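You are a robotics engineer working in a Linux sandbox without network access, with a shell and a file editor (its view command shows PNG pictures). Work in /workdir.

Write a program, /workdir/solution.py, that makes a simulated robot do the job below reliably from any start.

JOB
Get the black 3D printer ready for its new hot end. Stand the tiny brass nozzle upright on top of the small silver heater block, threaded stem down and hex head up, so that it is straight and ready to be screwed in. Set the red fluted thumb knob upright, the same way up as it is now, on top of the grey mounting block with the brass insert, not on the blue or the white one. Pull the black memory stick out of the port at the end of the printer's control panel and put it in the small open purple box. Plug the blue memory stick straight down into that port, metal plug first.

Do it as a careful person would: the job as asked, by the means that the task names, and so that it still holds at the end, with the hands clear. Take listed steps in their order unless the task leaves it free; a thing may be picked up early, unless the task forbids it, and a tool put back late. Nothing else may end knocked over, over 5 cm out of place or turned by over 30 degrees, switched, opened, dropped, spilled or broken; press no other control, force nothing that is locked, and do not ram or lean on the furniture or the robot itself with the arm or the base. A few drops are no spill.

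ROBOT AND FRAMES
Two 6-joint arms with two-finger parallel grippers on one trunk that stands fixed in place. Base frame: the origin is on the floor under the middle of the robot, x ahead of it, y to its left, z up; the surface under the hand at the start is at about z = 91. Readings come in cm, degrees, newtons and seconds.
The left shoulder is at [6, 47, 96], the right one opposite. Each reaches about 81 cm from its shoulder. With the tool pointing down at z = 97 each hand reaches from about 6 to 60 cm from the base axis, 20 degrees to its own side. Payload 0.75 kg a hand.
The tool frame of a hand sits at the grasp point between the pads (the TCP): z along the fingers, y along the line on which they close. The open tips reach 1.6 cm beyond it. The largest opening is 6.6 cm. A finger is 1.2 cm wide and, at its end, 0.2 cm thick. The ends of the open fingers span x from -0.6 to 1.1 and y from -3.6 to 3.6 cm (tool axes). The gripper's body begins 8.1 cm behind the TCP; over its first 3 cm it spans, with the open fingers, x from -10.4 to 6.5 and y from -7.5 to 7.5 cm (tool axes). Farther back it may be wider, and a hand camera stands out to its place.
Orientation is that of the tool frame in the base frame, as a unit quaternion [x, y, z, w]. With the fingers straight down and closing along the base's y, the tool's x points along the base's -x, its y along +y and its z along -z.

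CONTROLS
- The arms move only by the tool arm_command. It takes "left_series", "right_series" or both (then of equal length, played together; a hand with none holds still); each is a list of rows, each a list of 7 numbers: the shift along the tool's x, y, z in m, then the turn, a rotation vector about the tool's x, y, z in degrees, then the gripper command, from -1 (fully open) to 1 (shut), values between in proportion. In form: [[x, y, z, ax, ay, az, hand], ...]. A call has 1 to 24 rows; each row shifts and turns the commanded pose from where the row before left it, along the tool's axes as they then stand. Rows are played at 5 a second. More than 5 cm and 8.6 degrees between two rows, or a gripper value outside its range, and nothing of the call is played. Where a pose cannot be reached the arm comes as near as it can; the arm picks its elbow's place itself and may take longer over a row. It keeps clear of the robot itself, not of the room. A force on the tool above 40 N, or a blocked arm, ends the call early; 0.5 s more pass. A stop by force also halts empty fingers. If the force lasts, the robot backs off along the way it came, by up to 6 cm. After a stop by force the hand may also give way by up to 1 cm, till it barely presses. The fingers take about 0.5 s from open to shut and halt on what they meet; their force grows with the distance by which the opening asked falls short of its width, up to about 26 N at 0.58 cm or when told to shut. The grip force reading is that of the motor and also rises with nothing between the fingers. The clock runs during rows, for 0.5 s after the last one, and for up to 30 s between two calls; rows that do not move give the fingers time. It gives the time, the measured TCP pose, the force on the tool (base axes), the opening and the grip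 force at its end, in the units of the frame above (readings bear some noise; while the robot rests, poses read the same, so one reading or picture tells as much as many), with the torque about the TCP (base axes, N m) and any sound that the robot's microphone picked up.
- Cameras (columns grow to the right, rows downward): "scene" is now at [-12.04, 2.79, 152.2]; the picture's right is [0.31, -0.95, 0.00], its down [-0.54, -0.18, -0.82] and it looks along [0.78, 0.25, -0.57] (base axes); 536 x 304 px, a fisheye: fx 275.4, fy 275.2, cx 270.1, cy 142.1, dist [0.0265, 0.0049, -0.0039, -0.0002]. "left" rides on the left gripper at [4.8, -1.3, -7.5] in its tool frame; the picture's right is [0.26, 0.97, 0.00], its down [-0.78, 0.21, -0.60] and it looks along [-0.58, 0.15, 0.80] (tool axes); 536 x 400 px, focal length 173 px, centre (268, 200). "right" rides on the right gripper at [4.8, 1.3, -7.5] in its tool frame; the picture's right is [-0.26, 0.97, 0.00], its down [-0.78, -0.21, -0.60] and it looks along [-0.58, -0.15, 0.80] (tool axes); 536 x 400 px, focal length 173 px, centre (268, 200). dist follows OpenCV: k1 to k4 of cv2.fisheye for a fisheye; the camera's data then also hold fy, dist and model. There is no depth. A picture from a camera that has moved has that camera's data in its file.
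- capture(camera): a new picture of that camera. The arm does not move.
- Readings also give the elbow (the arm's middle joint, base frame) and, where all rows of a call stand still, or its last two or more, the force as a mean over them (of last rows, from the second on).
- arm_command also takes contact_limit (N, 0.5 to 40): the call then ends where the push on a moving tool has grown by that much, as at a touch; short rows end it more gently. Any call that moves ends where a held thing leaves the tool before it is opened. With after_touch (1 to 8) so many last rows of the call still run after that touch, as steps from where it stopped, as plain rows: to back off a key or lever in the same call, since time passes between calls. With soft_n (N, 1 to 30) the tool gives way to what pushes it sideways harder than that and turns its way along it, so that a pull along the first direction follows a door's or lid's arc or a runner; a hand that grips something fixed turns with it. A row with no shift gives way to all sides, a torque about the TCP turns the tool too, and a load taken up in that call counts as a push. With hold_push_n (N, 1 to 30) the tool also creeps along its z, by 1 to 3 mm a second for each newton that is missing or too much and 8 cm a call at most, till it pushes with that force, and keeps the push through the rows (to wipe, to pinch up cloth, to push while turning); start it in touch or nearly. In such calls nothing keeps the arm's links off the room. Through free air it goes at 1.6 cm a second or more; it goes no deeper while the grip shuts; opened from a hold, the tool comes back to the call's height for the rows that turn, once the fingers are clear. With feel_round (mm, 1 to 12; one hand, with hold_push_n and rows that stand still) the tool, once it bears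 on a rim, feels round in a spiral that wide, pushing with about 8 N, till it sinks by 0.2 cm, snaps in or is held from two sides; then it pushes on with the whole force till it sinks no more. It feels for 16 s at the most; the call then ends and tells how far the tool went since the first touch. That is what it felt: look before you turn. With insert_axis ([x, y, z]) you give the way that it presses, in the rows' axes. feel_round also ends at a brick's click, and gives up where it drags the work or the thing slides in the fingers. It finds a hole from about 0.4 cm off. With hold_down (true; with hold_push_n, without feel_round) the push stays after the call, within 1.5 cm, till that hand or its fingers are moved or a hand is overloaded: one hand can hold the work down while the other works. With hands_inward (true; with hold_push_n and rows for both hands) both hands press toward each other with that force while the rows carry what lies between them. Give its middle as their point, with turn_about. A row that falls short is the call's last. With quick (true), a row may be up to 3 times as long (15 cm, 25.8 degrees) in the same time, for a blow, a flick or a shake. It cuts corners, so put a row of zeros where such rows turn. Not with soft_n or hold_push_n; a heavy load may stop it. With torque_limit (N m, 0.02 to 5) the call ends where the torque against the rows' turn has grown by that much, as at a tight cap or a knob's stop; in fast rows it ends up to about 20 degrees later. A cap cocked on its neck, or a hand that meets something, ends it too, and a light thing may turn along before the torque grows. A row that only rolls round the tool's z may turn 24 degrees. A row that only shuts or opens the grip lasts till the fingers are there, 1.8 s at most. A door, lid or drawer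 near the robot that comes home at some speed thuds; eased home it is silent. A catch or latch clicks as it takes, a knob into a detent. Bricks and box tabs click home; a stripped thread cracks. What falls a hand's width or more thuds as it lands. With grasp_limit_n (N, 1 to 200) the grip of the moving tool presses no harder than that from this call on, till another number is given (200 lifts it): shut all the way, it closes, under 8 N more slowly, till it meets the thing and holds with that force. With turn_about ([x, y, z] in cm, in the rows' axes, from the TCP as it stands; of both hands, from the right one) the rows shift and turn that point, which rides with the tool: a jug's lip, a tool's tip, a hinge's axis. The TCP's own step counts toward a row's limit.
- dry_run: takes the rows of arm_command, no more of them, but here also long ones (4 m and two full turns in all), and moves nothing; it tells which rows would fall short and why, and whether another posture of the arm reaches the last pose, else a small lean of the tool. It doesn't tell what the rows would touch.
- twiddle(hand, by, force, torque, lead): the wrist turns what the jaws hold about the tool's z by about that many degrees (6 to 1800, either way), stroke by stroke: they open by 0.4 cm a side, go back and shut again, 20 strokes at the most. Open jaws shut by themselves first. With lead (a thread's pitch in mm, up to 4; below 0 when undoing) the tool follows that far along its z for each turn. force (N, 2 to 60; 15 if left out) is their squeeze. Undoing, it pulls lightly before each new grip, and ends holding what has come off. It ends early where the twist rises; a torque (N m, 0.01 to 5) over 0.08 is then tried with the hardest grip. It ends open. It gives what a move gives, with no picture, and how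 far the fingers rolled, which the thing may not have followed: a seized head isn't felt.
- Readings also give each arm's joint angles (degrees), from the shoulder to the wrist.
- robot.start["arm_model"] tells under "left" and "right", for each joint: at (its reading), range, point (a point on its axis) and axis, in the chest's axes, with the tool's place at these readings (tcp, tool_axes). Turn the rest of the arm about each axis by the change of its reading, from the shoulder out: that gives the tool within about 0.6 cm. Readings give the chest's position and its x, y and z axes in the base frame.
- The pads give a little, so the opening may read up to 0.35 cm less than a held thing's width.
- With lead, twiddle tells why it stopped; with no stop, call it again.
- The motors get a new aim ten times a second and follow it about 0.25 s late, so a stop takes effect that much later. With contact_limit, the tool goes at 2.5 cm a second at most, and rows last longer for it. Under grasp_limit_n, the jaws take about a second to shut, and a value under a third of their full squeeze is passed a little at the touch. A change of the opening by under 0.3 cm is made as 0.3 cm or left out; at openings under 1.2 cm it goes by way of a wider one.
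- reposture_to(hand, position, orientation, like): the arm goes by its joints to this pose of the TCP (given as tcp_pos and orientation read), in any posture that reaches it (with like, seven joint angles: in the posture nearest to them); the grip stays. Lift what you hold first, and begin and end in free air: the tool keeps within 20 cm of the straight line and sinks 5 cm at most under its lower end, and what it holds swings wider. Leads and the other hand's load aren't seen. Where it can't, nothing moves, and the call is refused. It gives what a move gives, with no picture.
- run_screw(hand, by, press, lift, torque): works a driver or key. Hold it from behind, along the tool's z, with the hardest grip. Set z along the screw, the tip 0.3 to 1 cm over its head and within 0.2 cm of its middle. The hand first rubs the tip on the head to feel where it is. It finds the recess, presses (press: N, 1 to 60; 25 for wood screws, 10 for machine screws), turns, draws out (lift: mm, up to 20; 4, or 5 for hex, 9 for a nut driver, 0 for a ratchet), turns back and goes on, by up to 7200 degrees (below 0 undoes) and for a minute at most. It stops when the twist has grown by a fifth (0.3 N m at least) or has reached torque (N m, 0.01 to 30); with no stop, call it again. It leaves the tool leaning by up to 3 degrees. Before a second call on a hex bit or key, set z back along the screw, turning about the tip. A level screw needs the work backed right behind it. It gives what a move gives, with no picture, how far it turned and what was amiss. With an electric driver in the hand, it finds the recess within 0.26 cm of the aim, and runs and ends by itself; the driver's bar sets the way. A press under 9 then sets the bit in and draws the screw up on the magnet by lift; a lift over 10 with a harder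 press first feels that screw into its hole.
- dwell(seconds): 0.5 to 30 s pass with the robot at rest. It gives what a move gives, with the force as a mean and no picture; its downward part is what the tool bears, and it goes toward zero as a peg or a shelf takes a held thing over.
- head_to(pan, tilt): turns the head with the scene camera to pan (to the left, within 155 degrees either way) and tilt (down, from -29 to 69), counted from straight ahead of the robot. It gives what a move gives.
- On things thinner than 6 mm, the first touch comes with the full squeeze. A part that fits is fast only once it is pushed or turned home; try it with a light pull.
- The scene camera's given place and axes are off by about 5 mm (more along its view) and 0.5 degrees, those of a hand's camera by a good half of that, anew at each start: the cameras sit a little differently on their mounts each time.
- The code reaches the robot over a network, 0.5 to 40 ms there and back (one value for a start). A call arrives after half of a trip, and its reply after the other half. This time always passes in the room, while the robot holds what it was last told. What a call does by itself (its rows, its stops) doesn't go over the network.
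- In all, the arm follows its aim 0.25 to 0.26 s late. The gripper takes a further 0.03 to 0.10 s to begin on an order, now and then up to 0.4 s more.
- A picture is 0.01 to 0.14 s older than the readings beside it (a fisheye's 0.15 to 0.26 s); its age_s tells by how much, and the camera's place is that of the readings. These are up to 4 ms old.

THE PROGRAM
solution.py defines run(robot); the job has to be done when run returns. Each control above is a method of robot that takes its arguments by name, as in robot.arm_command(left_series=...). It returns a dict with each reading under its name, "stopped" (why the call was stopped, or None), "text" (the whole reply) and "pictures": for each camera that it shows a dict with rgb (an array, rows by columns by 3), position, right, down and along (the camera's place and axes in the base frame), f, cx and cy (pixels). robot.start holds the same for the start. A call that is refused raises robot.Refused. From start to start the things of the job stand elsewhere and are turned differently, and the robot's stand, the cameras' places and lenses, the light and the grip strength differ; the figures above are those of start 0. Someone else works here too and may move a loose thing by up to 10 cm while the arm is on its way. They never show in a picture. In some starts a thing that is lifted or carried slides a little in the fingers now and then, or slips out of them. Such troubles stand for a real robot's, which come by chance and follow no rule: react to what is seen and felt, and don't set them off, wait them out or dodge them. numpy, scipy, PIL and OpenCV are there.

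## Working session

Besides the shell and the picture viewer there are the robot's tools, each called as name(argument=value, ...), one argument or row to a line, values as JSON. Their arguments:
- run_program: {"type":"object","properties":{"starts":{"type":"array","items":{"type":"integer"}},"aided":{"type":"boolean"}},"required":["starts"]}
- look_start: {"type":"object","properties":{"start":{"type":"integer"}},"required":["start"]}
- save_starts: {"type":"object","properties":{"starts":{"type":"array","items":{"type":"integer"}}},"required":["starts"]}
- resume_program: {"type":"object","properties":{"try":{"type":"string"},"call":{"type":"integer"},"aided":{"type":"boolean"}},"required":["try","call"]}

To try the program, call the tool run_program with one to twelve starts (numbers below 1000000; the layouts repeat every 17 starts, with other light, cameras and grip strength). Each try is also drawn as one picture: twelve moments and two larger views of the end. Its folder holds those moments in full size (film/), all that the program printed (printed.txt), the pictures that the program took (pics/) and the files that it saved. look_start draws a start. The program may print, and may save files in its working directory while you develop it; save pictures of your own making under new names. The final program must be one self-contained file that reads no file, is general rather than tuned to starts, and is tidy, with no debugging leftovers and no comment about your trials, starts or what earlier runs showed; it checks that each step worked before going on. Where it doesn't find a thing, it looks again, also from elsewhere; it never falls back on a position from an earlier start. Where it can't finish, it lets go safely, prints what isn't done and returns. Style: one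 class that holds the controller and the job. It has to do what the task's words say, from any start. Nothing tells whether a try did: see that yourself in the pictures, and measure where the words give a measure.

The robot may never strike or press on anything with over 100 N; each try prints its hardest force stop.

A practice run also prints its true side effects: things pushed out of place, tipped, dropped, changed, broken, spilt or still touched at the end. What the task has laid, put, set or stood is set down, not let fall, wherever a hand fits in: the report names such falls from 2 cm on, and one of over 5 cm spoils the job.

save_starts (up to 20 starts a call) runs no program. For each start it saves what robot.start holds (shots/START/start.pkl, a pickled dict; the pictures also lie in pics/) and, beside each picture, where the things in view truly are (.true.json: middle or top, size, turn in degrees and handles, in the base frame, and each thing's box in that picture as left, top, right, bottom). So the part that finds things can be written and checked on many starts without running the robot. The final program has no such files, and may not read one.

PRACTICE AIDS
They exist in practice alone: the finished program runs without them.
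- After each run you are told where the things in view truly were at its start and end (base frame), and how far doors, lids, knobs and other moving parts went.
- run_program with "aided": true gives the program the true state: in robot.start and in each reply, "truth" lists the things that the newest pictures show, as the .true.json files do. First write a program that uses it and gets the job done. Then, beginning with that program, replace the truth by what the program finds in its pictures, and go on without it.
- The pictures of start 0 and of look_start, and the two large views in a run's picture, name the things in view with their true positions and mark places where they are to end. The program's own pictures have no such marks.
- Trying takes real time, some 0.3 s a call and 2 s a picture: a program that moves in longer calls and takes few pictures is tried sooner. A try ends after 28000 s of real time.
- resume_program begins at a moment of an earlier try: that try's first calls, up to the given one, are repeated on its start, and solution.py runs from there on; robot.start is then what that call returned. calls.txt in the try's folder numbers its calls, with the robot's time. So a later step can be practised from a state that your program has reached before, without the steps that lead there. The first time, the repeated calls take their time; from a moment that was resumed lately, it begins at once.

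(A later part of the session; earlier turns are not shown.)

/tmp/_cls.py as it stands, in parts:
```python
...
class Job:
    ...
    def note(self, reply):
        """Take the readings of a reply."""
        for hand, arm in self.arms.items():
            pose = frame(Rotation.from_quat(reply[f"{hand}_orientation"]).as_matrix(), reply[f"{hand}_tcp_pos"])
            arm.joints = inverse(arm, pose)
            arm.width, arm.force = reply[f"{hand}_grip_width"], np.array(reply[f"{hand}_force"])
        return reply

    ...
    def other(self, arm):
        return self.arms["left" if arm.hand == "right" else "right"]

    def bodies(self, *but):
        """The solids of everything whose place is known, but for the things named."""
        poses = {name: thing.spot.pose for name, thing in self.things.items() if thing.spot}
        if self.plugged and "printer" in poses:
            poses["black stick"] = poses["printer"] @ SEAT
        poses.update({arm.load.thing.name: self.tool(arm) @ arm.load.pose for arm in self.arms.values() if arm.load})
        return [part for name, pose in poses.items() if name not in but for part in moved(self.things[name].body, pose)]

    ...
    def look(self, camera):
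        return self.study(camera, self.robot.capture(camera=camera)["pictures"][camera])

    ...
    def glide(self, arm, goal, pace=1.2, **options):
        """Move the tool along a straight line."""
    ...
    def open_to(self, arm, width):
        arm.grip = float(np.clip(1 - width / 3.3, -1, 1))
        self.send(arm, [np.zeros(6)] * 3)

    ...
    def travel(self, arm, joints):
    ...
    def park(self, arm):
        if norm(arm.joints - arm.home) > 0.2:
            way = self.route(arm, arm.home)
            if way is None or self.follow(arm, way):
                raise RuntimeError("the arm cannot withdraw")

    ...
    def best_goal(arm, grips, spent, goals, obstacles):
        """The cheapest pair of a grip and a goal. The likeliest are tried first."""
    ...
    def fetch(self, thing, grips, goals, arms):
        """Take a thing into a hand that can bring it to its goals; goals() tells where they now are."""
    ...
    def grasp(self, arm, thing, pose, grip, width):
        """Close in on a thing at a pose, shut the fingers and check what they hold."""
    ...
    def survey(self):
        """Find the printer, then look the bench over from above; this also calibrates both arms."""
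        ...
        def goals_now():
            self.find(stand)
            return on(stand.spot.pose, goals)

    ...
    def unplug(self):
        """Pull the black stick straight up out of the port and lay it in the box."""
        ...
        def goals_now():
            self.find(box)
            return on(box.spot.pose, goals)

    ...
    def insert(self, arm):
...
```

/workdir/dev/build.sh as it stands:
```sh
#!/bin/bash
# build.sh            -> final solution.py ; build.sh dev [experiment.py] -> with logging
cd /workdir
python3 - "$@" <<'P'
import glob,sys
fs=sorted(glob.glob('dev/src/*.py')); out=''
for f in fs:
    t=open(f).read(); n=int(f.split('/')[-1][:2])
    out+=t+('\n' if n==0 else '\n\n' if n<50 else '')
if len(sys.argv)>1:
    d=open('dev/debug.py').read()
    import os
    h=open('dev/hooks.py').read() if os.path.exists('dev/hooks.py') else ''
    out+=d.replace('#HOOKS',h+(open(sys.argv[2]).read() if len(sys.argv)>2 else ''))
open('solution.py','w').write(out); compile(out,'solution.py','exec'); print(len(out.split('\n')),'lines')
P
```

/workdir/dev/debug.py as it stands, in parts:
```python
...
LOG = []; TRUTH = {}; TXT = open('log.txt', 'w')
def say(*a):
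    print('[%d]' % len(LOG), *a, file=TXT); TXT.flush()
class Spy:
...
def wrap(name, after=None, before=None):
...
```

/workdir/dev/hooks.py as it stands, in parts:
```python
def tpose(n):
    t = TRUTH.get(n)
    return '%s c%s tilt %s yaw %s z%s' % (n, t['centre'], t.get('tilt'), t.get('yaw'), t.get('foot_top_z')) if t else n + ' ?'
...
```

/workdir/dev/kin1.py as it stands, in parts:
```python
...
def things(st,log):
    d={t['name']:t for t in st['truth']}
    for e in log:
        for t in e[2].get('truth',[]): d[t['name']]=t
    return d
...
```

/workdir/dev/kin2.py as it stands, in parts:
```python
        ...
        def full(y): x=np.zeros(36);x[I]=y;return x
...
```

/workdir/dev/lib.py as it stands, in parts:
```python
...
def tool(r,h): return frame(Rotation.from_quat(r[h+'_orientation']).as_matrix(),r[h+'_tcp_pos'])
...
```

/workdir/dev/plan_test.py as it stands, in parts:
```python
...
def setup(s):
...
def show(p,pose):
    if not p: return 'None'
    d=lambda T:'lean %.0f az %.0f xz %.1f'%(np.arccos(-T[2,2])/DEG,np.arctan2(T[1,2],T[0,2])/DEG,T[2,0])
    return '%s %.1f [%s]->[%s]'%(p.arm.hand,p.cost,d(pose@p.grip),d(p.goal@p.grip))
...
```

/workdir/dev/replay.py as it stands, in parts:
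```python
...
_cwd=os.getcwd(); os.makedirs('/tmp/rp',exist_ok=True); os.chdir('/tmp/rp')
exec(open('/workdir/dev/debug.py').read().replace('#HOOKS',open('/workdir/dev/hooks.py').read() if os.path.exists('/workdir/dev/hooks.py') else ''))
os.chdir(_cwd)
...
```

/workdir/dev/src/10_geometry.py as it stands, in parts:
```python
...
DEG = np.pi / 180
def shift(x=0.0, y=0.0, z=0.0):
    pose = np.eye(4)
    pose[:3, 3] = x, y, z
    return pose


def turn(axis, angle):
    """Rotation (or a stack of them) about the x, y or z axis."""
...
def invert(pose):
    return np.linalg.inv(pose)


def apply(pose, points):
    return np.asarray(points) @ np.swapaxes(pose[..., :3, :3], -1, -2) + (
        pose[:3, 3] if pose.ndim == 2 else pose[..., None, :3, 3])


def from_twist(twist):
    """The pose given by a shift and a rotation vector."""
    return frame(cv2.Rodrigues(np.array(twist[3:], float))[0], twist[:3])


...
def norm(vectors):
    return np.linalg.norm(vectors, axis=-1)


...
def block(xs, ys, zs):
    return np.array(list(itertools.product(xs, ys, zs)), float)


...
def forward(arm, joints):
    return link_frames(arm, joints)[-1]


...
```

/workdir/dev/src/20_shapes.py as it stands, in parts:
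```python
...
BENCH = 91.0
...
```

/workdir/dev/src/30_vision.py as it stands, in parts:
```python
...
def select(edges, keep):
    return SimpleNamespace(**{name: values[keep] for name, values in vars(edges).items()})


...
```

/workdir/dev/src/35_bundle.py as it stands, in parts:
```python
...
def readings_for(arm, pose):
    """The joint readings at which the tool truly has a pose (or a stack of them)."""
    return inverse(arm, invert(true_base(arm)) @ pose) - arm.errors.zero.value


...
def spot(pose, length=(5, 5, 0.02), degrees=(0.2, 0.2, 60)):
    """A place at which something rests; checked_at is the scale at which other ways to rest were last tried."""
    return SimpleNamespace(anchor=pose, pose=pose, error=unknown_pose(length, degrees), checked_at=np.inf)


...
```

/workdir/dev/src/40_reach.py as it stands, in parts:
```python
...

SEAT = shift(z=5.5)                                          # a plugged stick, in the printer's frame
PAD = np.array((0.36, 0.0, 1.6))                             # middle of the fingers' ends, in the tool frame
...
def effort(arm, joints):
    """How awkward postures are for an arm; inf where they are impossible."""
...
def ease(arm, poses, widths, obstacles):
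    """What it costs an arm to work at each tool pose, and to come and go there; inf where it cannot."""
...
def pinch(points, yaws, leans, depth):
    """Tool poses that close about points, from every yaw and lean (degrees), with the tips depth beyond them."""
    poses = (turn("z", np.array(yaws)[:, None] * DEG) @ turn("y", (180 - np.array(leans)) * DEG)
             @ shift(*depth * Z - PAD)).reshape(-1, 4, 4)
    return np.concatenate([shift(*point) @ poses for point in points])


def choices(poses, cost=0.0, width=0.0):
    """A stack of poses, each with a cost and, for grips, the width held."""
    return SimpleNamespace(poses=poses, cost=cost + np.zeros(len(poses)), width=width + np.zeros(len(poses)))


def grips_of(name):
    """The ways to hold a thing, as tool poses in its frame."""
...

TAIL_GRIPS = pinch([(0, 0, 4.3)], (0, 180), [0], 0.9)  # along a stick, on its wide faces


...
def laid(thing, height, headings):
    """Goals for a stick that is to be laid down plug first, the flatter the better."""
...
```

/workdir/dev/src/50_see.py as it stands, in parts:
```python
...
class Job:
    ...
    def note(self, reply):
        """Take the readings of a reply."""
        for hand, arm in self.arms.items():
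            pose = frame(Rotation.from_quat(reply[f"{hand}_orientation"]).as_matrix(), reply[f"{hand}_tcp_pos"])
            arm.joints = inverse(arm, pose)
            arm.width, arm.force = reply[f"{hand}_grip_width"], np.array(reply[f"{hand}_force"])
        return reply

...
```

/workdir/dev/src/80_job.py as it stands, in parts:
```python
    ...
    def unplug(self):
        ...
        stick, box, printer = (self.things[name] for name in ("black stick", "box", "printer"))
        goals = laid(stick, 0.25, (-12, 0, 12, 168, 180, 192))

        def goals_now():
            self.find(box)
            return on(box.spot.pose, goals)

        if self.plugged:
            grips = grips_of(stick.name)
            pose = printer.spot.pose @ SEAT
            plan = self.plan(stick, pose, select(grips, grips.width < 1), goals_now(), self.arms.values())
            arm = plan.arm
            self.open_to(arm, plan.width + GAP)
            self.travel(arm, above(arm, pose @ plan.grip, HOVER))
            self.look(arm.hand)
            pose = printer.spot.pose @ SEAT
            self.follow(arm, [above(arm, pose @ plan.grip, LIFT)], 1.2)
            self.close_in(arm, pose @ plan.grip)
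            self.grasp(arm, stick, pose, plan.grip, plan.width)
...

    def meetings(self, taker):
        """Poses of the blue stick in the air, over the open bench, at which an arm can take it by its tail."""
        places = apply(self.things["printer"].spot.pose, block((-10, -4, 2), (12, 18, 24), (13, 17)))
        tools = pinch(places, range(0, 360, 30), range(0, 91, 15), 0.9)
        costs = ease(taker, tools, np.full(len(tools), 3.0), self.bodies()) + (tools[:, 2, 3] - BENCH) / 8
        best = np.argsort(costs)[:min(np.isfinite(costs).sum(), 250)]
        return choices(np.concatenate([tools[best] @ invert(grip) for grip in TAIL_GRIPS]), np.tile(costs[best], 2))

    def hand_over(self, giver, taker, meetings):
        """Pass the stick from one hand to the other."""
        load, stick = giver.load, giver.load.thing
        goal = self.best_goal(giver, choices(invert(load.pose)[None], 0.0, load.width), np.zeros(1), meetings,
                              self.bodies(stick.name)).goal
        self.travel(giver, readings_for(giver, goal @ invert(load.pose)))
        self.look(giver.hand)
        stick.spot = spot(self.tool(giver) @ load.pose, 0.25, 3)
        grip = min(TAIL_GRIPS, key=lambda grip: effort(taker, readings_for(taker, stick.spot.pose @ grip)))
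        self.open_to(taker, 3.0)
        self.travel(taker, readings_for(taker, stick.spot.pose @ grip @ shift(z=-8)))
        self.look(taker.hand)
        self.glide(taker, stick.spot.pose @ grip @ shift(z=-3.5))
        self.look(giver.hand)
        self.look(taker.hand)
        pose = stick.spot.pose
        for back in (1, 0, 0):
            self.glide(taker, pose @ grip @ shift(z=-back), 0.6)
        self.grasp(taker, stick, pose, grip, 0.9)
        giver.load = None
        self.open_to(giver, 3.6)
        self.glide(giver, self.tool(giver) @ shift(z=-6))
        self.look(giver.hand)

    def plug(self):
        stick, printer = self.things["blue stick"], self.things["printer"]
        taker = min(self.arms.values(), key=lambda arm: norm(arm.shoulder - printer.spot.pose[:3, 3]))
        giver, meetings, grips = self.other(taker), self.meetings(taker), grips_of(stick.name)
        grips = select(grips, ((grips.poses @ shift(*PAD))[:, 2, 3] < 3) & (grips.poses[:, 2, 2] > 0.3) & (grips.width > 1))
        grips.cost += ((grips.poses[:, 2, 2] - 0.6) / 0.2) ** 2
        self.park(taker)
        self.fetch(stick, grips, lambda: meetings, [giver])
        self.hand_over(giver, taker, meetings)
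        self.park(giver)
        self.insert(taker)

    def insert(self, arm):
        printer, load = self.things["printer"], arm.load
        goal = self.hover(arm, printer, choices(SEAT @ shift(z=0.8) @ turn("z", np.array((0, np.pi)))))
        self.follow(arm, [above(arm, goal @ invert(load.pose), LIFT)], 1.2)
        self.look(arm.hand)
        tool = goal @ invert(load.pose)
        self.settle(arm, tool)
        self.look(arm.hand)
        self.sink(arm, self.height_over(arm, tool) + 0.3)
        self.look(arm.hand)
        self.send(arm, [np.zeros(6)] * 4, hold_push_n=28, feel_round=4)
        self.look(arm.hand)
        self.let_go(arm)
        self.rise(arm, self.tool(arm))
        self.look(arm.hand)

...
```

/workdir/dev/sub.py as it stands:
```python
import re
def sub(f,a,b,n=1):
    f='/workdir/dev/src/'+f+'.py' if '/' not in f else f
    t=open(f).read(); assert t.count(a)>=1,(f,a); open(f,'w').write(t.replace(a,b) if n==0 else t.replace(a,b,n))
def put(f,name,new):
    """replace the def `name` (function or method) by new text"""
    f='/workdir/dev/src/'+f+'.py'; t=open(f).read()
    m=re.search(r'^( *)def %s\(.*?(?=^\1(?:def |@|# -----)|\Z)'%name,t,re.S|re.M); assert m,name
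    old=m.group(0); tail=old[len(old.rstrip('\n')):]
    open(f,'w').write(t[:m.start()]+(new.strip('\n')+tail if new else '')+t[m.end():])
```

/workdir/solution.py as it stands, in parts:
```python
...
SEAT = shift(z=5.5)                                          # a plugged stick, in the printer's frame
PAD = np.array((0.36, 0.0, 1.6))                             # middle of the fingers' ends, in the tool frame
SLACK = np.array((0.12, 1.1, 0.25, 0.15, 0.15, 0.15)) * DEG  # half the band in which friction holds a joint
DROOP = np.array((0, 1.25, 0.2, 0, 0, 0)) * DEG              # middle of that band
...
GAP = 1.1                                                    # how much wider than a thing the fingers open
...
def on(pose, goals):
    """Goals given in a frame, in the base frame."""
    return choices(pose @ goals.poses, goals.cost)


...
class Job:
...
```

View /workdir/v/m.png

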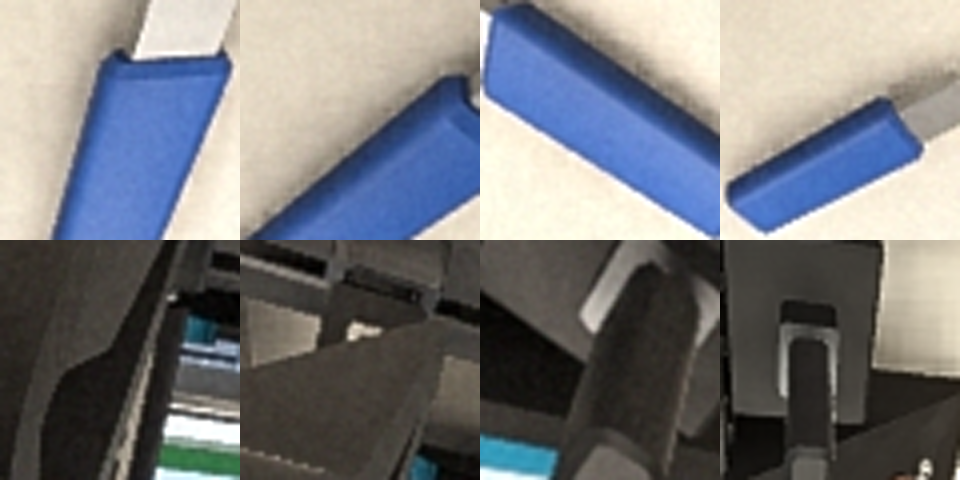

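```bash
cd /workdir
python3 - <<'E'
exec(open('/workdir/dev/sub.py').read())
sub('40_reach','''SEAT = shift(z=5.5)                                          #''','''SEAT = shift(z=5.5) @ turn("z", np.pi)                       #''')
sub('40_reach','''TAIL_GRIPS = pinch([(0, 0, 4.3)], (0, 180), [0], 0.9)  # along a stick, on its wide faces
''','''def tail_grips():
    """The ways to push or pull a stick: by its wide faces, from behind."""
    poses = pinch([(0, 0, 3.9)], (0, 180), range(-36, 37, 6), 0.6)
    return choices(poses, (np.arcsin(poses[:, 2, 0]) / DEG + 15) ** 2 / 25 ** 2, 0.9)
''')
put('80_job','meetings','''
    def meetings(self, taker, grip):
        """Poses of the blue stick in the air, over the open bench, at which an arm can take it by a grip."""
        places = apply(self.things["printer"].spot.pose, block((-10, -4, 2), (12, 18, 24), (13, 17)))
        tools = pinch(places, range(0, 360, 30), range(0, 91, 15), 0.9)
        tools = np.concatenate([tools @ turn("z", roll * DEG) for roll in (0, 90, -90)])
        costs = ease(taker, tools, np.full(len(tools), 3.0), self.bodies()) + (tools[:, 2, 3] - BENCH) / 8
        best = np.argsort(costs)[:min(np.isfinite(costs).sum(), 700)]
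        return choices(tools[best] @ invert(grip), costs[best])
''')
put('80_job','hand_over','''
    def hand_over(self, giver, taker, grip, meetings):
        """Pass the stick from one hand to the other."""
        load, stick = giver.load, giver.load.thing
        goal = self.best_goal(giver, choices(invert(load.pose)[None], 0.0, load.width), np.zeros(1), meetings,
                              self.bodies(stick.name)).goal
        self.travel(giver, readings_for(giver, goal @ invert(load.pose)))
        self.look(giver.hand)
        stick.spot = spot(self.tool(giver) @ load.pose, 0.25, 3)
        self.open_to(taker, 3.0)
        self.travel(taker, readings_for(taker, stick.spot.pose @ grip @ shift(z=-8)))
        self.look(taker.hand)
        self.glide(taker, stick.spot.pose @ grip @ shift(z=-3.5))
        self.look(giver.hand)
        self.look(taker.hand)
        pose = stick.spot.pose
        for back in (1, 0, 0):
            self.glide(taker, pose @ grip @ shift(z=-back), 0.6)
        self.look(giver.hand)
        self.look(taker.hand)
        self.grasp(taker, stick, pose, grip, 0.9)
        giver.load = None
        self.open_to(giver, 3.6)
        self.glide(giver, self.tool(giver) @ shift(z=-6))
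        self.look(giver.hand)
        self.look(taker.hand)
''')
put('80_job','plug','''
    def plug(self):
        stick, seat, tails = self.things["blue stick"], self.things["printer"].spot.pose @ SEAT, tail_grips()
        ways = [(self.best_goal(arm, tails, tails.cost, choices(seat[None]), self.bodies(stick.name)), arm)
                for arm in self.arms.values()]
        way, taker = min((entry for entry in ways if entry[0]), key=lambda entry: entry[0].cost)
        giver, meetings, grips = self.other(taker), self.meetings(taker, way.grip), grips_of(stick.name)
        grips = select(grips, ((grips.poses @ shift(*PAD))[:, 2, 3] < 3) & (grips.poses[:, 2, 2] > 0.3) & (grips.width > 1))
        grips.cost += ((grips.poses[:, 2, 2] - 0.6) / 0.2) ** 2
        self.park(taker)
        self.fetch(stick, grips, lambda: meetings, [giver])
        self.hand_over(giver, taker, way.grip, meetings)
        self.park(giver)
        self.insert(taker)
''')
sub('80_job','''choices(SEAT @ shift(z=0.8) @ turn("z", np.array((0, np.pi)))))''','''choices((SEAT @ shift(z=0.8))[None]))''')
sub('80_job','''hold_push_n=28, feel_round=4)''','''hold_push_n=28, feel_round=4, insert_axis=list(map(float, -self.tool(arm)[2, :3])))''')
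sub('80_job','''            grips = grips_of(stick.name)
            pose = printer.spot.pose @ SEAT
            plan = self.plan(stick, pose, select(grips, grips.width < 1), goals_now(), self.arms.values())''','''            pose = printer.spot.pose @ SEAT
            plan = self.plan(stick, pose, tail_grips(), goals_now(), self.arms.values())''')
E
cat > /tmp/t3.py <<'E'
__name__='x'; exec(open('/workdir/dev/plan_test.py').read())
for s in (0,5,9,10,11):
    job=setup(s); th=job.things['black stick']; pose=job.things['printer'].spot.pose@SEAT; t=time.time()
    p=job.plan(th,pose,tail_grips(),on(job.things['box'].spot.pose,laid(th,.25,(-12,0,12,168,180,192))),job.arms.values())
    print(s,show(p,pose),p and 'slope %.0f'%(np.arcsin(p.goal[2,2])/DEG),'%.1fs'%(time.time()-t))
    job.plugged=False; stick=job.things['blue stick']; taker=job.arms['right']; t=time.time(); tails=tail_grips()
    way=job.best_goal(taker,tails,tails.cost,choices(pose[None]),job.bodies(stick.name)); print('  ins',way.cost,(pose@way.grip)[:3,:3].round(2).T.tolist())
    m=job.meetings(taker,way.grip); grips=grips_of(stick.name); print('  %.1fs'%(time.time()-t))
    grips = select(grips, ((grips.poses @ shift(*PAD))[:, 2, 3] < 3) & (grips.poses[:, 2, 2] > 0.3) & (grips.width > 1)); grips.cost += ((grips.poses[:, 2, 2] - 0.6) / 0.2) ** 2
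    p=job.plan(stick,stick.spot.pose,grips,m,[job.arms['left']]); print('  blue',show(p,stick.spot.pose),p and (p.goal[:3,3],p.goal[:3,2],p.goal[:3,0]),'%.1fs'%(time.time()-t))
    if p: print('   giver',readings_for(p.arm,p.goal@p.grip)/DEG,'taker',readings_for(taker,p.goal@way.grip)/DEG, 'rel z',p.grip[:3,2],way.grip[:3,2])
E
head -20 dev/lib.py; dev/build.sh; python3 /tmp/t3.py
```

```text
import glob,os,pickle,sys,json,time
for _f in sorted(glob.glob('/workdir/dev/src/*.py')):
    if os.path.basename(_f)<'50': exec(compile(open(_f).read(),_f,'exec'))
_cls=[f for f in sorted(glob.glob('/workdir/dev/src/*.py')) if os.path.basename(f)>='50']
if _cls:
    open('/tmp/_cls.py','w').write(''.join(open(f).read() for f in _cls)); exec(compile(open('/tmp/_cls.py').read(),'/tmp/_cls.py','exec'))
np.set_printoptions(linewidth=200,suppress=True,precision=2)
sys.path.insert(0,'/workdir/dev')
from mont import mont
def tool(r,h): return frame(Rotation.from_quat(r[h+'_orientation']).as_matrix(),r[h+'_tcp_pos'])
def canvas(v,k=2.,gamma=.7,top=1.15):
    return cv2.resize(((np.clip(v.image/top,0,1))**gamma*255).astype(np.uint8)[:,:,::-1],None,fx=k,fy=k,interpolation=cv2.INTER_CUBIC)
def wire(b,v,shape,pose,k,col=(0,255,0),org=(0,0)):
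    eye=apply(invert(pose),v.pose[:3,3])
    for p in shape:
        f=(p.planes@np.r_[eye,1]>0)[p.faces]; sharp=np.prod(p.planes[p.faces,:3],1).sum(1)<.75
        for e in p.points[p.ends[(f[:,0]!=f[:,1])|(f.all(1)&sharp)]]:
            s=apply(pose,np.linspace(e[0],e[1],12)); s=s[(s-v.pose[:3,3])@v.pose[:3,2]>.5]
            if len(s)>1:
                u=np.clip((project(v,s)-org+.5)*k-.5,-2e4,2e4); cv2.polylines(b,[(u*16).astype(np.int32)],False,col,1,cv2.LINE_AA,4)
1610 lines
0 right 5.4 [lean 18 az -0 xz -0.3]->[lean 36 az -17 xz 0.6] slope 36 0.1s
  ins 0.37233013045496793 [[-0.95, 0.0, -0.31], [0.0, 1.0, 0.0], [0.31, -0.0, -0.95]]
  0.4s
  blue left 4.9 [lean 30 az -20 xz -0.5]->[lean 74 az -129 xz -0.9] (array([ 38.9 ,  10.29, 101.42]), array([-0.6 , -0.43,  0.67]), array([ 0.71, -0.66,  0.22])) 0.5s
   giver [-26.07  42.94  64.6  -70.61  97.22 123.78] taker [ 62.03  37.67  54.89  -2.13  42.47 -86.99] rel z [-0.   -0.87  0.5 ] [-0.31  0.   -0.95]
5 right 3.9 [lean 18 az -0 xz -0.3]->[lean 36 az -126 xz 0.6] slope 36 0.1s
  ins 0.03525857368571947 [[-0.98, 0.0, -0.21], [0.0, 1.0, 0.0], [0.21, -0.0, -0.98]]
  1.3s
  blue left 12.1 [lean 36 az -20 xz -0.6]->[lean 110 az -97 xz -0.9] (array([ 42.17,  -9.19, 100.12]), array([-0.21, -0.25,  0.94]), array([ 0.98, -0.05,  0.2 ])) 1.4s
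   giver [ -43.77   61.82   58.32 -127.39   72.15  145.27] taker [  41.92   34.08   50.69   11.14   85.17 -138.04] rel z [-0.   -0.81  0.59] [-0.21  0.   -0.98]
9 right 5.5 [lean 24 az -0 xz -0.4]->[lean 30 az -26 xz 0.5] slope 36 0.1s
  ins 0.7466352226003765 [[-0.91, 0.0, -0.41], [0.0, 1.0, 0.0], [0.41, -0.0, -0.91]]
  0.4s
  blue left 5.5 [lean 30 az -20 xz -0.5]->[lean 73 az -132 xz -0.9] (array([ 44.18,  11.01, 101.52]), array([-0.68, -0.36,  0.65]), array([ 0.65, -0.71,  0.29])) 0.5s
   giver [-23.21  54.69  43.01 -70.04 105.72 120.82] taker [ 57.69  46.26  40.46   2.18  48.32 -93.09] rel z [-0.   -0.87  0.5 ] [-0.41  0.   -0.91]
10 right 4.9 [lean 18 az -0 xz -0.3]->[lean 36 az -4 xz 0.6] slope 36 0.1s
  ins 0.06376301549113236 [[-0.98, 0.0, -0.21], [0.0, 1.0, 0.0], [0.21, -0.0, -0.98]]
  1.4s
  blue left 5.8 [lean 30 az -20 xz -0.5]->[lean 75 az -126 xz -1.0] (array([ 38.6 ,  -3.45, 101.34]), array([-0.53, -0.5 ,  0.69]), array([ 0.77, -0.62,  0.15])) 1.5s
   giver [-38.79  57.89  38.11 -74.86  85.91 103.88] taker [  51.8    14.48   88.53   10.74   32.75 -104.89] rel z [-0.   -0.87  0.5 ] [-0.21  0.   -0.98]
11 right 4.8 [lean 24 az -0 xz -0.4]->[lean 36 az -98 xz 0.6] slope 30 0.1s
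  ins 0.07231268173194531 [[-0.98, 0.0, -0.21], [0.0, 1.0, 0.0], [0.21, -0.0, -0.98]]
  0.8s
  blue left 5.9 [lean 36 az -20 xz -0.6]->[lean 36 az -72 xz -0.6] (array([ 39.96,   3.55, 104.36]), array([ 0.31, -0.95, -0.  ]), array([0.95, 0.31, 0.  ])) 0.9s
   giver [-47.78  31.49  58.53 -16.6   57.56  29.09] taker [ 32.18  54.85  53.08  90.67  87.93 162.06] rel z [-0.   -0.81  0.59] [-0.21  0.   -0.98]
```

```bash
cd /workdir && python3 - <<'E'
exec(open('/workdir/dev/sub.py').read())
sub('80_job','block((-10, -4, 2), (12, 18, 24), (13, 17))','block((-12, -6, 0), (13, 19, 25, 31, 37), [14])')
sub('80_job',''' + (tools[:, 2, 3] - BENCH) / 8
        best = np.argsort(costs)[:min(np.isfinite(costs).sum(), 700)]''','''
        costs += np.maximum([norm(places - arm.shoulder) for arm in self.arms.values()], 0)
        best = np.argsort(costs)[:min(np.isfinite(costs).sum(), 700)]''')
put('80_job','meetings','''
    def meetings(self, taker, grip):
        """Poses of the blue stick in the air, over the open bench, at which an arm can take it by a grip."""
        places = apply(self.things["printer"].spot.pose, block((-12, -6, 0), (13, 19, 25, 31, 37), [14]))
        tools = pinch(places, range(0, 360, 30), range(0, 91, 15), 0.9)
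        tools = (tools[:, None] @ turn("z", np.array((0, 90, -90)) * DEG)).reshape(-1, 4, 4)
        costs = effort(taker, readings_for(taker, tools))
        tools = tools[costs < 4]
        costs = ease(taker, tools, np.full(len(tools), 3.0), self.bodies())
        return select(choices(tools @ invert(grip), costs), np.isfinite(costs))
''')
E
python3 /tmp/t3.py | grep -v "right\|ins"
cat > dev/e_sticks.py <<'E'
def _sticks(s, *a): say('sticks:', tpose('black stick'), tpose('blue stick'), tpose('box'))
for _n in ('unplug', 'hand_over', 'insert', 'grasp', 'let_go'): wrap(_n, _sticks)
wrap('send', lambda s, r, a, rows, **k: k and say('send', k, r, LOG[-1][2]['text'][:600]))
def experiment(job):
    job.survey()
    job.unplug()
    job.plug()
E
dev/build.sh dev dev/e_sticks.py
```

```text
  0.2s
  blue left 3.0 [lean 30 az -20 xz -0.5]->[lean 59 az -130 xz -0.8] (array([ 37.18,  17.78, 103.31]), array([-0.68, -0.56,  0.48]), array([ 0.69, -0.71,  0.15])) 0.3s
   giver [-21.84  30.    72.85 -55.48  98.75 121.09] taker [ 67.87  43.18  51.9  -15.69  26.   -71.87] rel z [-0.   -0.87  0.5 ] [-0.31  0.   -0.95]
  0.9s
  blue left 4.2 [lean 42 az -20 xz -0.7]->[lean 57 az -70 xz -0.8] (array([ 37.98, -11.49, 104.28]), array([ 0.29, -0.92,  0.25]), array([0.95, 0.32, 0.05])) 0.9s
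   giver [-59.06  44.64  46.57 -16.03  33.54  22.97] taker [ 18.31  34.11  76.63  71.78  95.25 156.88] rel z [-0.   -0.74  0.67] [-0.21  0.   -0.98]
  0.2s
  blue left 3.3 [lean 30 az -20 xz -0.5]->[lean 59 az -134 xz -0.8] (array([ 42.45,  18.48, 103.38]), array([-0.75, -0.48,  0.46]), array([ 0.62, -0.76,  0.2 ])) 0.3s
   giver [-19.24  41.1   54.68 -54.44 107.47 122.22] taker [ 63.34  51.1   38.07  -5.63  30.99 -83.5 ] rel z [-0.   -0.87  0.5 ] [-0.41  0.   -0.91]
  0.8s
  blue left 3.5 [lean 30 az -20 xz -0.5]->[lean 75 az -126 xz -1.0] (array([ 36.6 ,   9.55, 102.34]), array([-0.53, -0.5 ,  0.69]), array([ 0.77, -0.62,  0.15])) 0.9s
   giver [-27.87  37.57  72.15 -72.65  92.37 119.99] taker [ 63.64  33.53  59.58  -3.85  42.01 -84.57] rel z [-0.   -0.87  0.5 ] [-0.21  0.   -0.98]
  0.4s
  blue left 3.4 [lean 30 az -20 xz -0.5]->[lean 75 az -126 xz -1.0] (array([ 41.6 ,   8.55, 102.34]), array([-0.53, -0.5 ,  0.69]), array([ 0.77, -0.62,  0.15])) 0.5s
   giver [-26.24  47.46  55.15 -72.66  95.99 113.65] taker [ 57.8   37.07  53.92   2.24  44.05 -93.17] rel z [-0.   -0.87  0.5 ] [-0.21  0.   -0.98]
1689 lines
```

run_program(
  starts=[8,5],
  aided=true,
)

```text
start 8: the program ran to its end; ended at 38 s after 15 calls; force stops 0; side effects: none; picture: runs/009_start8/film.png
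truly, at the start (base frame, cm): brass nozzle middle [38.4, 2.4, 92.0], turned 74.0 degrees; heater block middle [50.1, 13.0, 91.5], turned 78.0 degrees; red fluted knob middle [35.3, 25.4, 92.0], turned 14.0 degrees; grey mounting block middle [55.0, 10.5, 92.0], turned 92.0 degrees; black memory stick middle [46.0, -9.6, 99.1], turned -180.0 degrees; purple project box middle [39.2, -5.4, 92.3], turned -178.0 degrees; blue memory stick middle [45.4, 22.1, 91.4], turned 70.0 degrees; printer one stick port top [46.0, -9.6, 96.5], turned 180.0 degrees; printer one back right levelling wheel middle [48.2, -50.7, 98.0], turned to 0.0 degrees (shut -180.0, open 180.0); printer two power button middle [18.3, -72.1, 102.8], slid to -0.0 (shut 0.0, open 0.2); printer one front right levelling wheel middle [48.2, -25.3, 98.0], turned to 0.0 degrees (shut -180.0, open 180.0); printer one print head middle [61.1, -36.9, 122.7], slid to 0.0 (shut -13.0, open 14.0); printer one bed middle [61.0, -38.0, 100.1], slid to 0.0 (shut -9.0, open 7.0); printer one gantry middle [67.9, -39.0, 123.1], slid to 16.0 (shut 0.0, open 36.0); blank memory stick middle [58.0, 42.0, 93.6], turned 90.0 degrees
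truly, at the end (base frame, cm): brass nozzle middle [38.4, 2.4, 92.0], turned 74.0 degrees; heater block middle [50.1, 13.0, 91.5], turned 78.0 degrees; red fluted knob middle [35.3, 25.4, 92.0], turned 14.0 degrees; grey mounting block middle [55.0, 10.5, 92.0], turned 92.0 degrees; black memory stick middle [46.0, -9.6, 99.1], turned -180.0 degrees; purple project box middle [39.2, -5.4, 92.3], turned -178.0 degrees; blue memory stick middle [45.4, 22.1, 91.4], turned 70.0 degrees; printer one stick port top [46.0, -9.6, 96.5], turned 180.0 degrees; blank memory stick middle [58.0, 42.0, 93.6], turned 90.0 degrees; white mounting block middle [71.0, 21.0, 92.0], turned 106.0 degrees; blue mounting block middle [71.0, 14.5, 92.0], turned 98.0 degrees; white fluted knob middle [70.2, 35.4, 92.4], turned 77.0 degrees; bed sponge middle [75.7, 25.5, 92.6]; passed parts tray middle [69.0, 40.0, 92.7], turned 90.0 degrees; printer one back right levelling wheel middle [48.2, -50.7, 98.0], turned to 0.0 degrees (shut -180.0, open 180.0); printer two power button middle [18.3, -72.1, 102.8], slid to -0.0 (shut 0.0, open 0.2)
truly, parts that move: printer one back right levelling wheel turns from -180 (shut) to 180 (open) degrees: 0 at the start, 0 to 0 on the way, 0 at the end; printer two power button slides from 0 (shut) to 2 (open) mm: -0 at the start, -0 to -0 on the way, -0 at the end; printer one front right levelling wheel turns from -180 (shut) to 180 (open) degrees: 0 at the start, 0 to 0 on the way, 0 at the end; printer one print head slides from -130 (shut) to 140 (open) mm: 0 at the start, 0 to 0 on the way, 0 at the end; printer one bed slides from -90 (shut) to 70 (open) mm: 0 at the start, 0 to 0 on the way, 0 at the end; printer one gantry slides from 0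 (shut) to 360 (open) mm: 160 at the start, 160 to 160 on the way, 160 at the end; printer two mode dial turns from 0 (shut) to 240 (open) degrees: -0 at the start, -0 to -0 on the way, -0 at the end; printer two start button slides from 0 (shut) to 2 (open) mm: -0 at the start, -0 to -0 on the way, -0 at the end
Traceback (most recent call last):
  File "solution.py", line 1679, in run
    (globals().get('experiment') or Job.run)(job)
    ~~~~~~~~~~~~~~~~~~~~~~~~~~~~~~~~~~~~~~~~^^^^^
  File "solution.py", line 1673, in experiment
    job.unplug()
    ~~~~~~~~~~^^
  File "solution.py", line 1643, in g
    r = f(self, *a, **k)
  File "solution.py", line 1514, in unplug
    plan = self.plan(stick, pose, tail_grips(), goals_now(), self.arms.values())
  File "solution.py", line 1644, in g
    if after: after(self, r, *a, **k)
              ~~~~~^^^^^^^^^^^^^^^^^^
  File "solution.py", line 1652, in <lambda>
    wrap('plan', lambda s, p, th, pose, *a: p and pose is th.spot.pose and say('plan', th.name, p.arm.hand, '%.1f' % p.cost, 'z', (pose @ p.grip)[:3, 2], 'xz %.1f' % (pose @ p.grip)[2, 0], '->', (p.goal @ p.grip)[:3, 2]))
                                                          ^^^^^^^^^^^^
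AttributeError: 'NoneType' object has no attribute 'pose'
calls 15 pics 9 clock 38 real 51 cpu 10

start 5: the program ran to its end; ended at 32 s after 15 calls; force stops 0; side effects: none; picture: runs/009_start5/film.png
truly, at the start (base frame, cm): brass nozzle middle [36.0, -14.8, 92.0], turned -170.0 degrees; heater block middle [65.9, -27.0, 91.5], turned -36.0 degrees; red fluted knob middle [40.5, -5.3, 92.0], turned 122.0 degrees; grey mounting block middle [64.0, -11.1, 92.0], turned -99.0 degrees; black memory stick middle [51.0, -34.6, 99.1], turned -180.0 degrees; purple project box middle [39.4, -34.7, 92.3], turned 54.0 degrees; blue memory stick middle [50.4, -2.9, 91.4], turned 70.0 degrees; printer one stick port top [51.0, -34.6, 96.5], turned -180.0 degrees; printer one front right levelling wheel middle [53.2, -50.3, 98.0], turned to 0.0 degrees (shut -180.0, open 180.0); orange gearbox gear middle [63.0, 50.0, 91.6], turned 90.0 degrees; blue gearbox gear middle [63.0, 58.0, 91.6], turned 90.0 degrees
truly, at the end (base frame, cm): brass nozzle middle [36.0, -14.8, 92.0], turned -170.0 degrees; heater block middle [65.9, -27.0, 91.5], turned -36.0 degrees; red fluted knob middle [40.5, -5.3, 92.0], turned 122.0 degrees; grey mounting block middle [64.0, -11.1, 92.0], turned -99.0 degrees; black memory stick middle [51.0, -34.6, 99.1], turned -180.0 degrees; purple project box middle [39.4, -34.7, 92.3], turned 54.0 degrees; blue memory stick middle [50.4, -2.9, 91.4], turned 70.0 degrees; printer one stick port top [51.0, -34.6, 96.5], turned -180.0 degrees; blank memory stick middle [63.0, 17.0, 93.6], turned 90.0 degrees; printer one stop button middle [58.5, -31.3, 94.1], slid to -0.0 (shut 0.0, open 0.2); printer one start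 button middle [62.5, -32.1, 94.7], slid to -0.0 (shut 0.0, open 0.2); white fluted knob middle [75.2, 10.4, 92.4], turned 77.0 degrees; passed parts tray middle [74.0, 15.0, 92.7], turned 90.0 degrees; white mounting block middle [76.0, -4.0, 92.0], turned 106.0 degrees; printer one mode dial middle [68.0, -32.1, 95.5], turned to -0.0 degrees (shut 0.0, open 240.0); printer one front right levelling wheel middle [53.2, -50.3, 98.0], turned to 0.0 degrees (shut -180.0, open 180.0)
truly, parts that move: printer one front right levelling wheel turns from -180 (shut) to 180 (open) degrees: 0 at the start, 0 to 0 on the way, 0 at the end; printer one mode dial turns from 0 (shut) to 240 (open) degrees: -0 at the start, -0 to -0 on the way, -0 at the end; printer one bed slides from -90 (shut) to 70 (open) mm: 0 at the start, 0 to 0 on the way, 0 at the end; printer one front left levelling wheel turns from -180 (shut) to 180 (open) degrees: 0 at the start, 0 to 0 on the way, 0 at the end; printer one print head slides from -130 (shut) to 140 (open) mm: 0 at the start, 0 to 0 on the way, 0 at the end; printer one stop button slides from 0 (shut) to 2 (open) mm: -0 at the start, -0 to -0 on the way, -0 at the end; printer one start button slides from 0 (shut) to 2 (open) mm: -0 at the start, -0 to -0 on the way, -0 at the end; printer one power button slides from 0 (shut) to 2 (open) mm: -0 at the start, -0 to -0 on the way, -0 at the end
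Traceback (most recent call last):
  File "solution.py", line 1679, in run
    (globals().get('experiment') or Job.run)(job)
    ~~~~~~~~~~~~~~~~~~~~~~~~~~~~~~~~~~~~~~~~^^^^^
  File "solution.py", line 1673, in experiment
    job.unplug()
    ~~~~~~~~~~^^
  File "solution.py", line 1643, in g
    r = f(self, *a, **k)
  File "solution.py", line 1514, in unplug
    plan = self.plan(stick, pose, tail_grips(), goals_now(), self.arms.values())
  File "solution.py", line 1644, in g
    if after: after(self, r, *a, **k)
              ~~~~~^^^^^^^^^^^^^^^^^^
  File "solution.py", line 1652, in <lambda>
    wrap('plan', lambda s, p, th, pose, *a: p and pose is th.spot.pose and say('plan', th.name, p.arm.hand, '%.1f' % p.cost, 'z', (pose @ p.grip)[:3, 2], 'xz %.1f' % (pose @ p.grip)[2, 0], '->', (p.goal @ p.grip)[:3, 2]))
                                                          ^^^^^^^^^^^^
AttributeError: 'NoneType' object has no attribute 'pose'
calls 15 pics 9 clock 32 real 45 cpu 10
```

```bash
cd /workdir && sed -i 's/p and pose is th.spot.pose and say/p and (not th.spot or pose is th.spot.pose) and say/' dev/hooks.py && cat > dev/mock.py <<'E'
# python3 dev/mock.py START [exp.py]: kinematic smoke test with perfect sight (no pictures)
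import sys; _a=sys.argv[:]; __name__='x'; exec(open('/workdir/dev/plan_test.py').read())
os.makedirs('/tmp/rp',exist_ok=True); os.chdir('/tmp/rp')
job=setup(int(_a[1])); REAL={n:t.spot.pose for n,t in job.things.items() if t.spot}
class Mock:
    class Refused(Exception): pass
    def __init__(s): s.start=job.robot.start; s.w={h:6.6 for h in job.arms}; s.p={h:forward(a,a.home) for h,a in job.arms.items()}; s.hold={}
    def reply(s):
        r=dict(stopped=None,text='',pictures={},clock=0)
        for h,a in job.arms.items():
            r.update({h+'_orientation':Rotation.from_matrix(s.p[h][:3,:3]).as_quat(),h+'_tcp_pos':s.p[h][:3,3],h+'_grip_width':s.w[h],h+'_force':np.zeros(3),h+'_torque':np.zeros(3)})
        return r
    def arm_command(s,**k):
        for h in job.arms:
            for row in k.get(h+'_series',[]):
                assert len(row)==7 and all(type(x) is float for x in row) and np.isfinite(row).all(),row
                assert norm(np.array(row[:3]))<=.05 and norm(np.array(row[3:6]))<=8.6,row
                s.p[h]=s.p[h]@from_twist(np.array(row[:6])*np.repeat((100,DEG),3)); s.w[h]=3.3*(1-row[6])
                if h in s.hold:
                    n,rel,w=s.hold[h]; REAL[n]=s.p[h]@rel
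                    if s.w[h]>w: del s.hold[h]
                elif s.w[h]<.3:
                    for n,P in REAL.items():
                        if n in('nozzle','knob','blue stick','black stick') and norm(apply(P,job.things[n].centre)-apply(s.p[h],PAD))<2.6:
                            rel=invert(s.p[h])@P; s.hold[h]=(n,rel,{'nozzle':.7,'knob':3.7}.get(n,1.7 if abs(rel[1,0])>.5 else .8))
                if h in s.hold: s.w[h]=s.hold[h][2]
        json.dumps(k)
        return s.reply()
    def __getattr__(s,n): return lambda **k: s.reply()
REAL['black stick']=REAL['printer']@SEAT
SLACK[:]=0; DROOP[:]=0
def study(s,cam,pic):
    v=SimpleNamespace(camera=cam,sightings=[]); s.views.append(v); held=[a.load.thing.name for a in s.arms.values() if a.load]
    for n,t in s.things.items():
        if n=='black stick' and s.plugged: continue
        if not t.spot and n not in held: t.spot=spot(REAL[n])
        if t.spot: t.merit=1.; t.seen=v
    for a in s.arms.values():
        if a.load: a.load.seen=SimpleNamespace(support=1,strain=0,score=1,pose=s.tool(a)@a.load.pose)
    return v
Job.study=study; Job.look=lambda s,c: s.study(c,None)
exec(open('/workdir/dev/debug.py').read().replace('#HOOKS',open('/workdir/dev/hooks.py').read()+(open('/workdir/'+_a[2]).read() if len(_a)>2 else '')))
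job.robot=Spy(Mock()); job.note(job.robot.r.reply()); t=time.process_time()
(globals().get('experiment') or Job.run)(job)
print('calls',len(LOG),'views',len(job.views),'cpu %.1f'%(time.process_time()-t),{n:P[:3,3] for n,P in REAL.items()})
E
for s in 8 5 0 9; do python3 dev/mock.py $s dev/e_sticks.py 2>&1 | tail -8; done
```

```text
    self.insert(taker)
    ~~~~~~~~~~~^^^^^^^
  File "<string>", line 33, in g
  File "/tmp/_cls.py", line 706, in insert
    goal = self.hover(arm, printer, choices((SEAT @ shift(z=0.8))[None]))
  File "/tmp/_cls.py", line 544, in hover
    raise RuntimeError(f"the {load.thing.name} cannot be brought to its place from here")
RuntimeError: the blue stick cannot be brought to its place from here
calls 59 views 29 cpu 3.3 {'printer': array([ 51. , -34.6,  91. ]), 'knob': array([40.5, -5.3, 91. ]), 'box': array([ 39.4, -34.7,  91. ]), 'blue stick': array([ 51.01, -34.6 ,  97.  ]), 'grey block': array([ 64. , -11.1,  91. ]), 'nozzle': array([ 36. , -14.8,  91. ]), 'heater': array([ 65.9, -27. ,  91. ]), 'black stick': array([ 37.81, -36.82,  90.97])}
    self.insert(taker)
    ~~~~~~~~~~~^^^^^^^
  File "<string>", line 33, in g
  File "/tmp/_cls.py", line 706, in insert
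    goal = self.hover(arm, printer, choices((SEAT @ shift(z=0.8))[None]))
  File "/tmp/_cls.py", line 544, in hover
    raise RuntimeError(f"the {load.thing.name} cannot be brought to its place from here")
RuntimeError: the blue stick cannot be brought to its place from here
calls 62 views 29 cpu 2.6 {'printer': array([ 51. , -14.6,  91. ]), 'knob': array([38.2, 11.8, 91. ]), 'box': array([ 38.9, -18.7,  91. ]), 'blue stick': array([ 51. , -14.6,  97. ]), 'grey block': array([59.6, -0.5, 91. ]), 'nozzle': array([46. ,  0.4, 91. ]), 'heater': array([52.9,  7.7, 91. ]), 'black stick': array([ 41.14, -19.9 ,  90.87])}
```

```bash
cd /workdir && python3 - <<'E'
exec(open('/workdir/dev/sub.py').read())
sub('80_job','''        stick, seat, tails = self.things["blue stick"], self.things["printer"].spot.pose @ SEAT, tail_grips()
        ways = [(self.best_goal(arm, tails, tails.cost, choices(seat[None]), self.bodies(stick.name)), arm)
                for arm in self.arms.values()]
        way, taker = min((entry for entry in ways if entry[0]), key=lambda entry: entry[0].cost)
        giver, meetings, grips = self.other(taker), self.meetings(taker, way.grip), grips_of(stick.name)
''','''        stick, (taker, grip) = self.things["blue stick"], self.port_grip()
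        giver, meetings, grips = self.other(taker), self.meetings(taker, grip), grips_of(stick.name)
''')
sub('80_job','taker, way.grip, meetings','taker, grip, meetings')
sub('80_job','''    def meetings(''','''    def port_grip(self):
        """The arm and the grip that bring the blue stick to the port most easily, even if it is held askew."""
        seat, grips, ways = self.things["printer"].spot.pose @ SEAT, tail_grips(), []
        for arm in self.arms.values():
            costs = grips.cost + sum(np.minimum(ease(arm, seat @ turn("y", skew * DEG) @ grips.poses, grips.width + GAP,
                                                     self.bodies("blue stick")), 30) for skew in (-7, 0, 7))
            ways.append((costs.min(), arm, grips.poses[costs.argmin()]))
        return min(ways, key=lambda way: way[0])[1:]

    def meetings(''')
E
for s in 8 5 0 9; do python3 dev/mock.py $s dev/e_sticks.py 2>&1 | tail -1 | cut -c1-100; grep plan /tmp/rp/log.txt; done; dev/build.sh dev dev/e_sticks.py
```

```text
calls 62 views 29 cpu 4.0 {'printer': array([46. , -9.6, 91. ]), 'knob': array([35.3, 25.4, 91. ]), 
[7] plan black stick right 5.4 z [ 0.31 -0.   -0.95] xz -0.3 -> [ 0.59  0.02 -0.81]
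[32] plan blue stick left 3.0 z [ 0.47 -0.17 -0.87] xz -0.5 -> [-0.62 -0.57 -0.53]
calls 59 views 29 cpu 3.4 {'printer': array([ 51. , -34.6,  91. ]), 'knob': array([40.5, -5.3, 91. ]
[8] plan black stick right 3.9 z [ 0.31 -0.   -0.95] xz -0.3 -> [-0.35 -0.48 -0.81]
[31] plan blue stick left 3.7 z [ 0.63 -0.23 -0.74] xz -0.7 -> [ 0.29 -0.78 -0.55]
calls 62 views 29 cpu 4.0 {'printer': array([46. , -9.6, 91. ]), 'knob': array([42.8,  5.7, 91. ]), 
[7] plan black stick right 5.4 z [ 0.31 -0.   -0.95] xz -0.3 -> [ 0.56 -0.17 -0.81]
[32] plan blue stick left 3.0 z [ 0.47 -0.17 -0.87] xz -0.5 -> [-0.62 -0.57 -0.53]
calls 62 views 29 cpu 2.6 {'printer': array([ 51. , -14.6,  91. ]), 'knob': array([38.2, 11.8, 91. ]
[7] plan black stick right 5.5 z [ 0.41 -0.   -0.91] xz -0.4 -> [ 0.45 -0.22 -0.87]
[32] plan blue stick left 3.1 z [ 0.47 -0.17 -0.87] xz -0.5 -> [-0.62 -0.57 -0.53]
1695 lines
```

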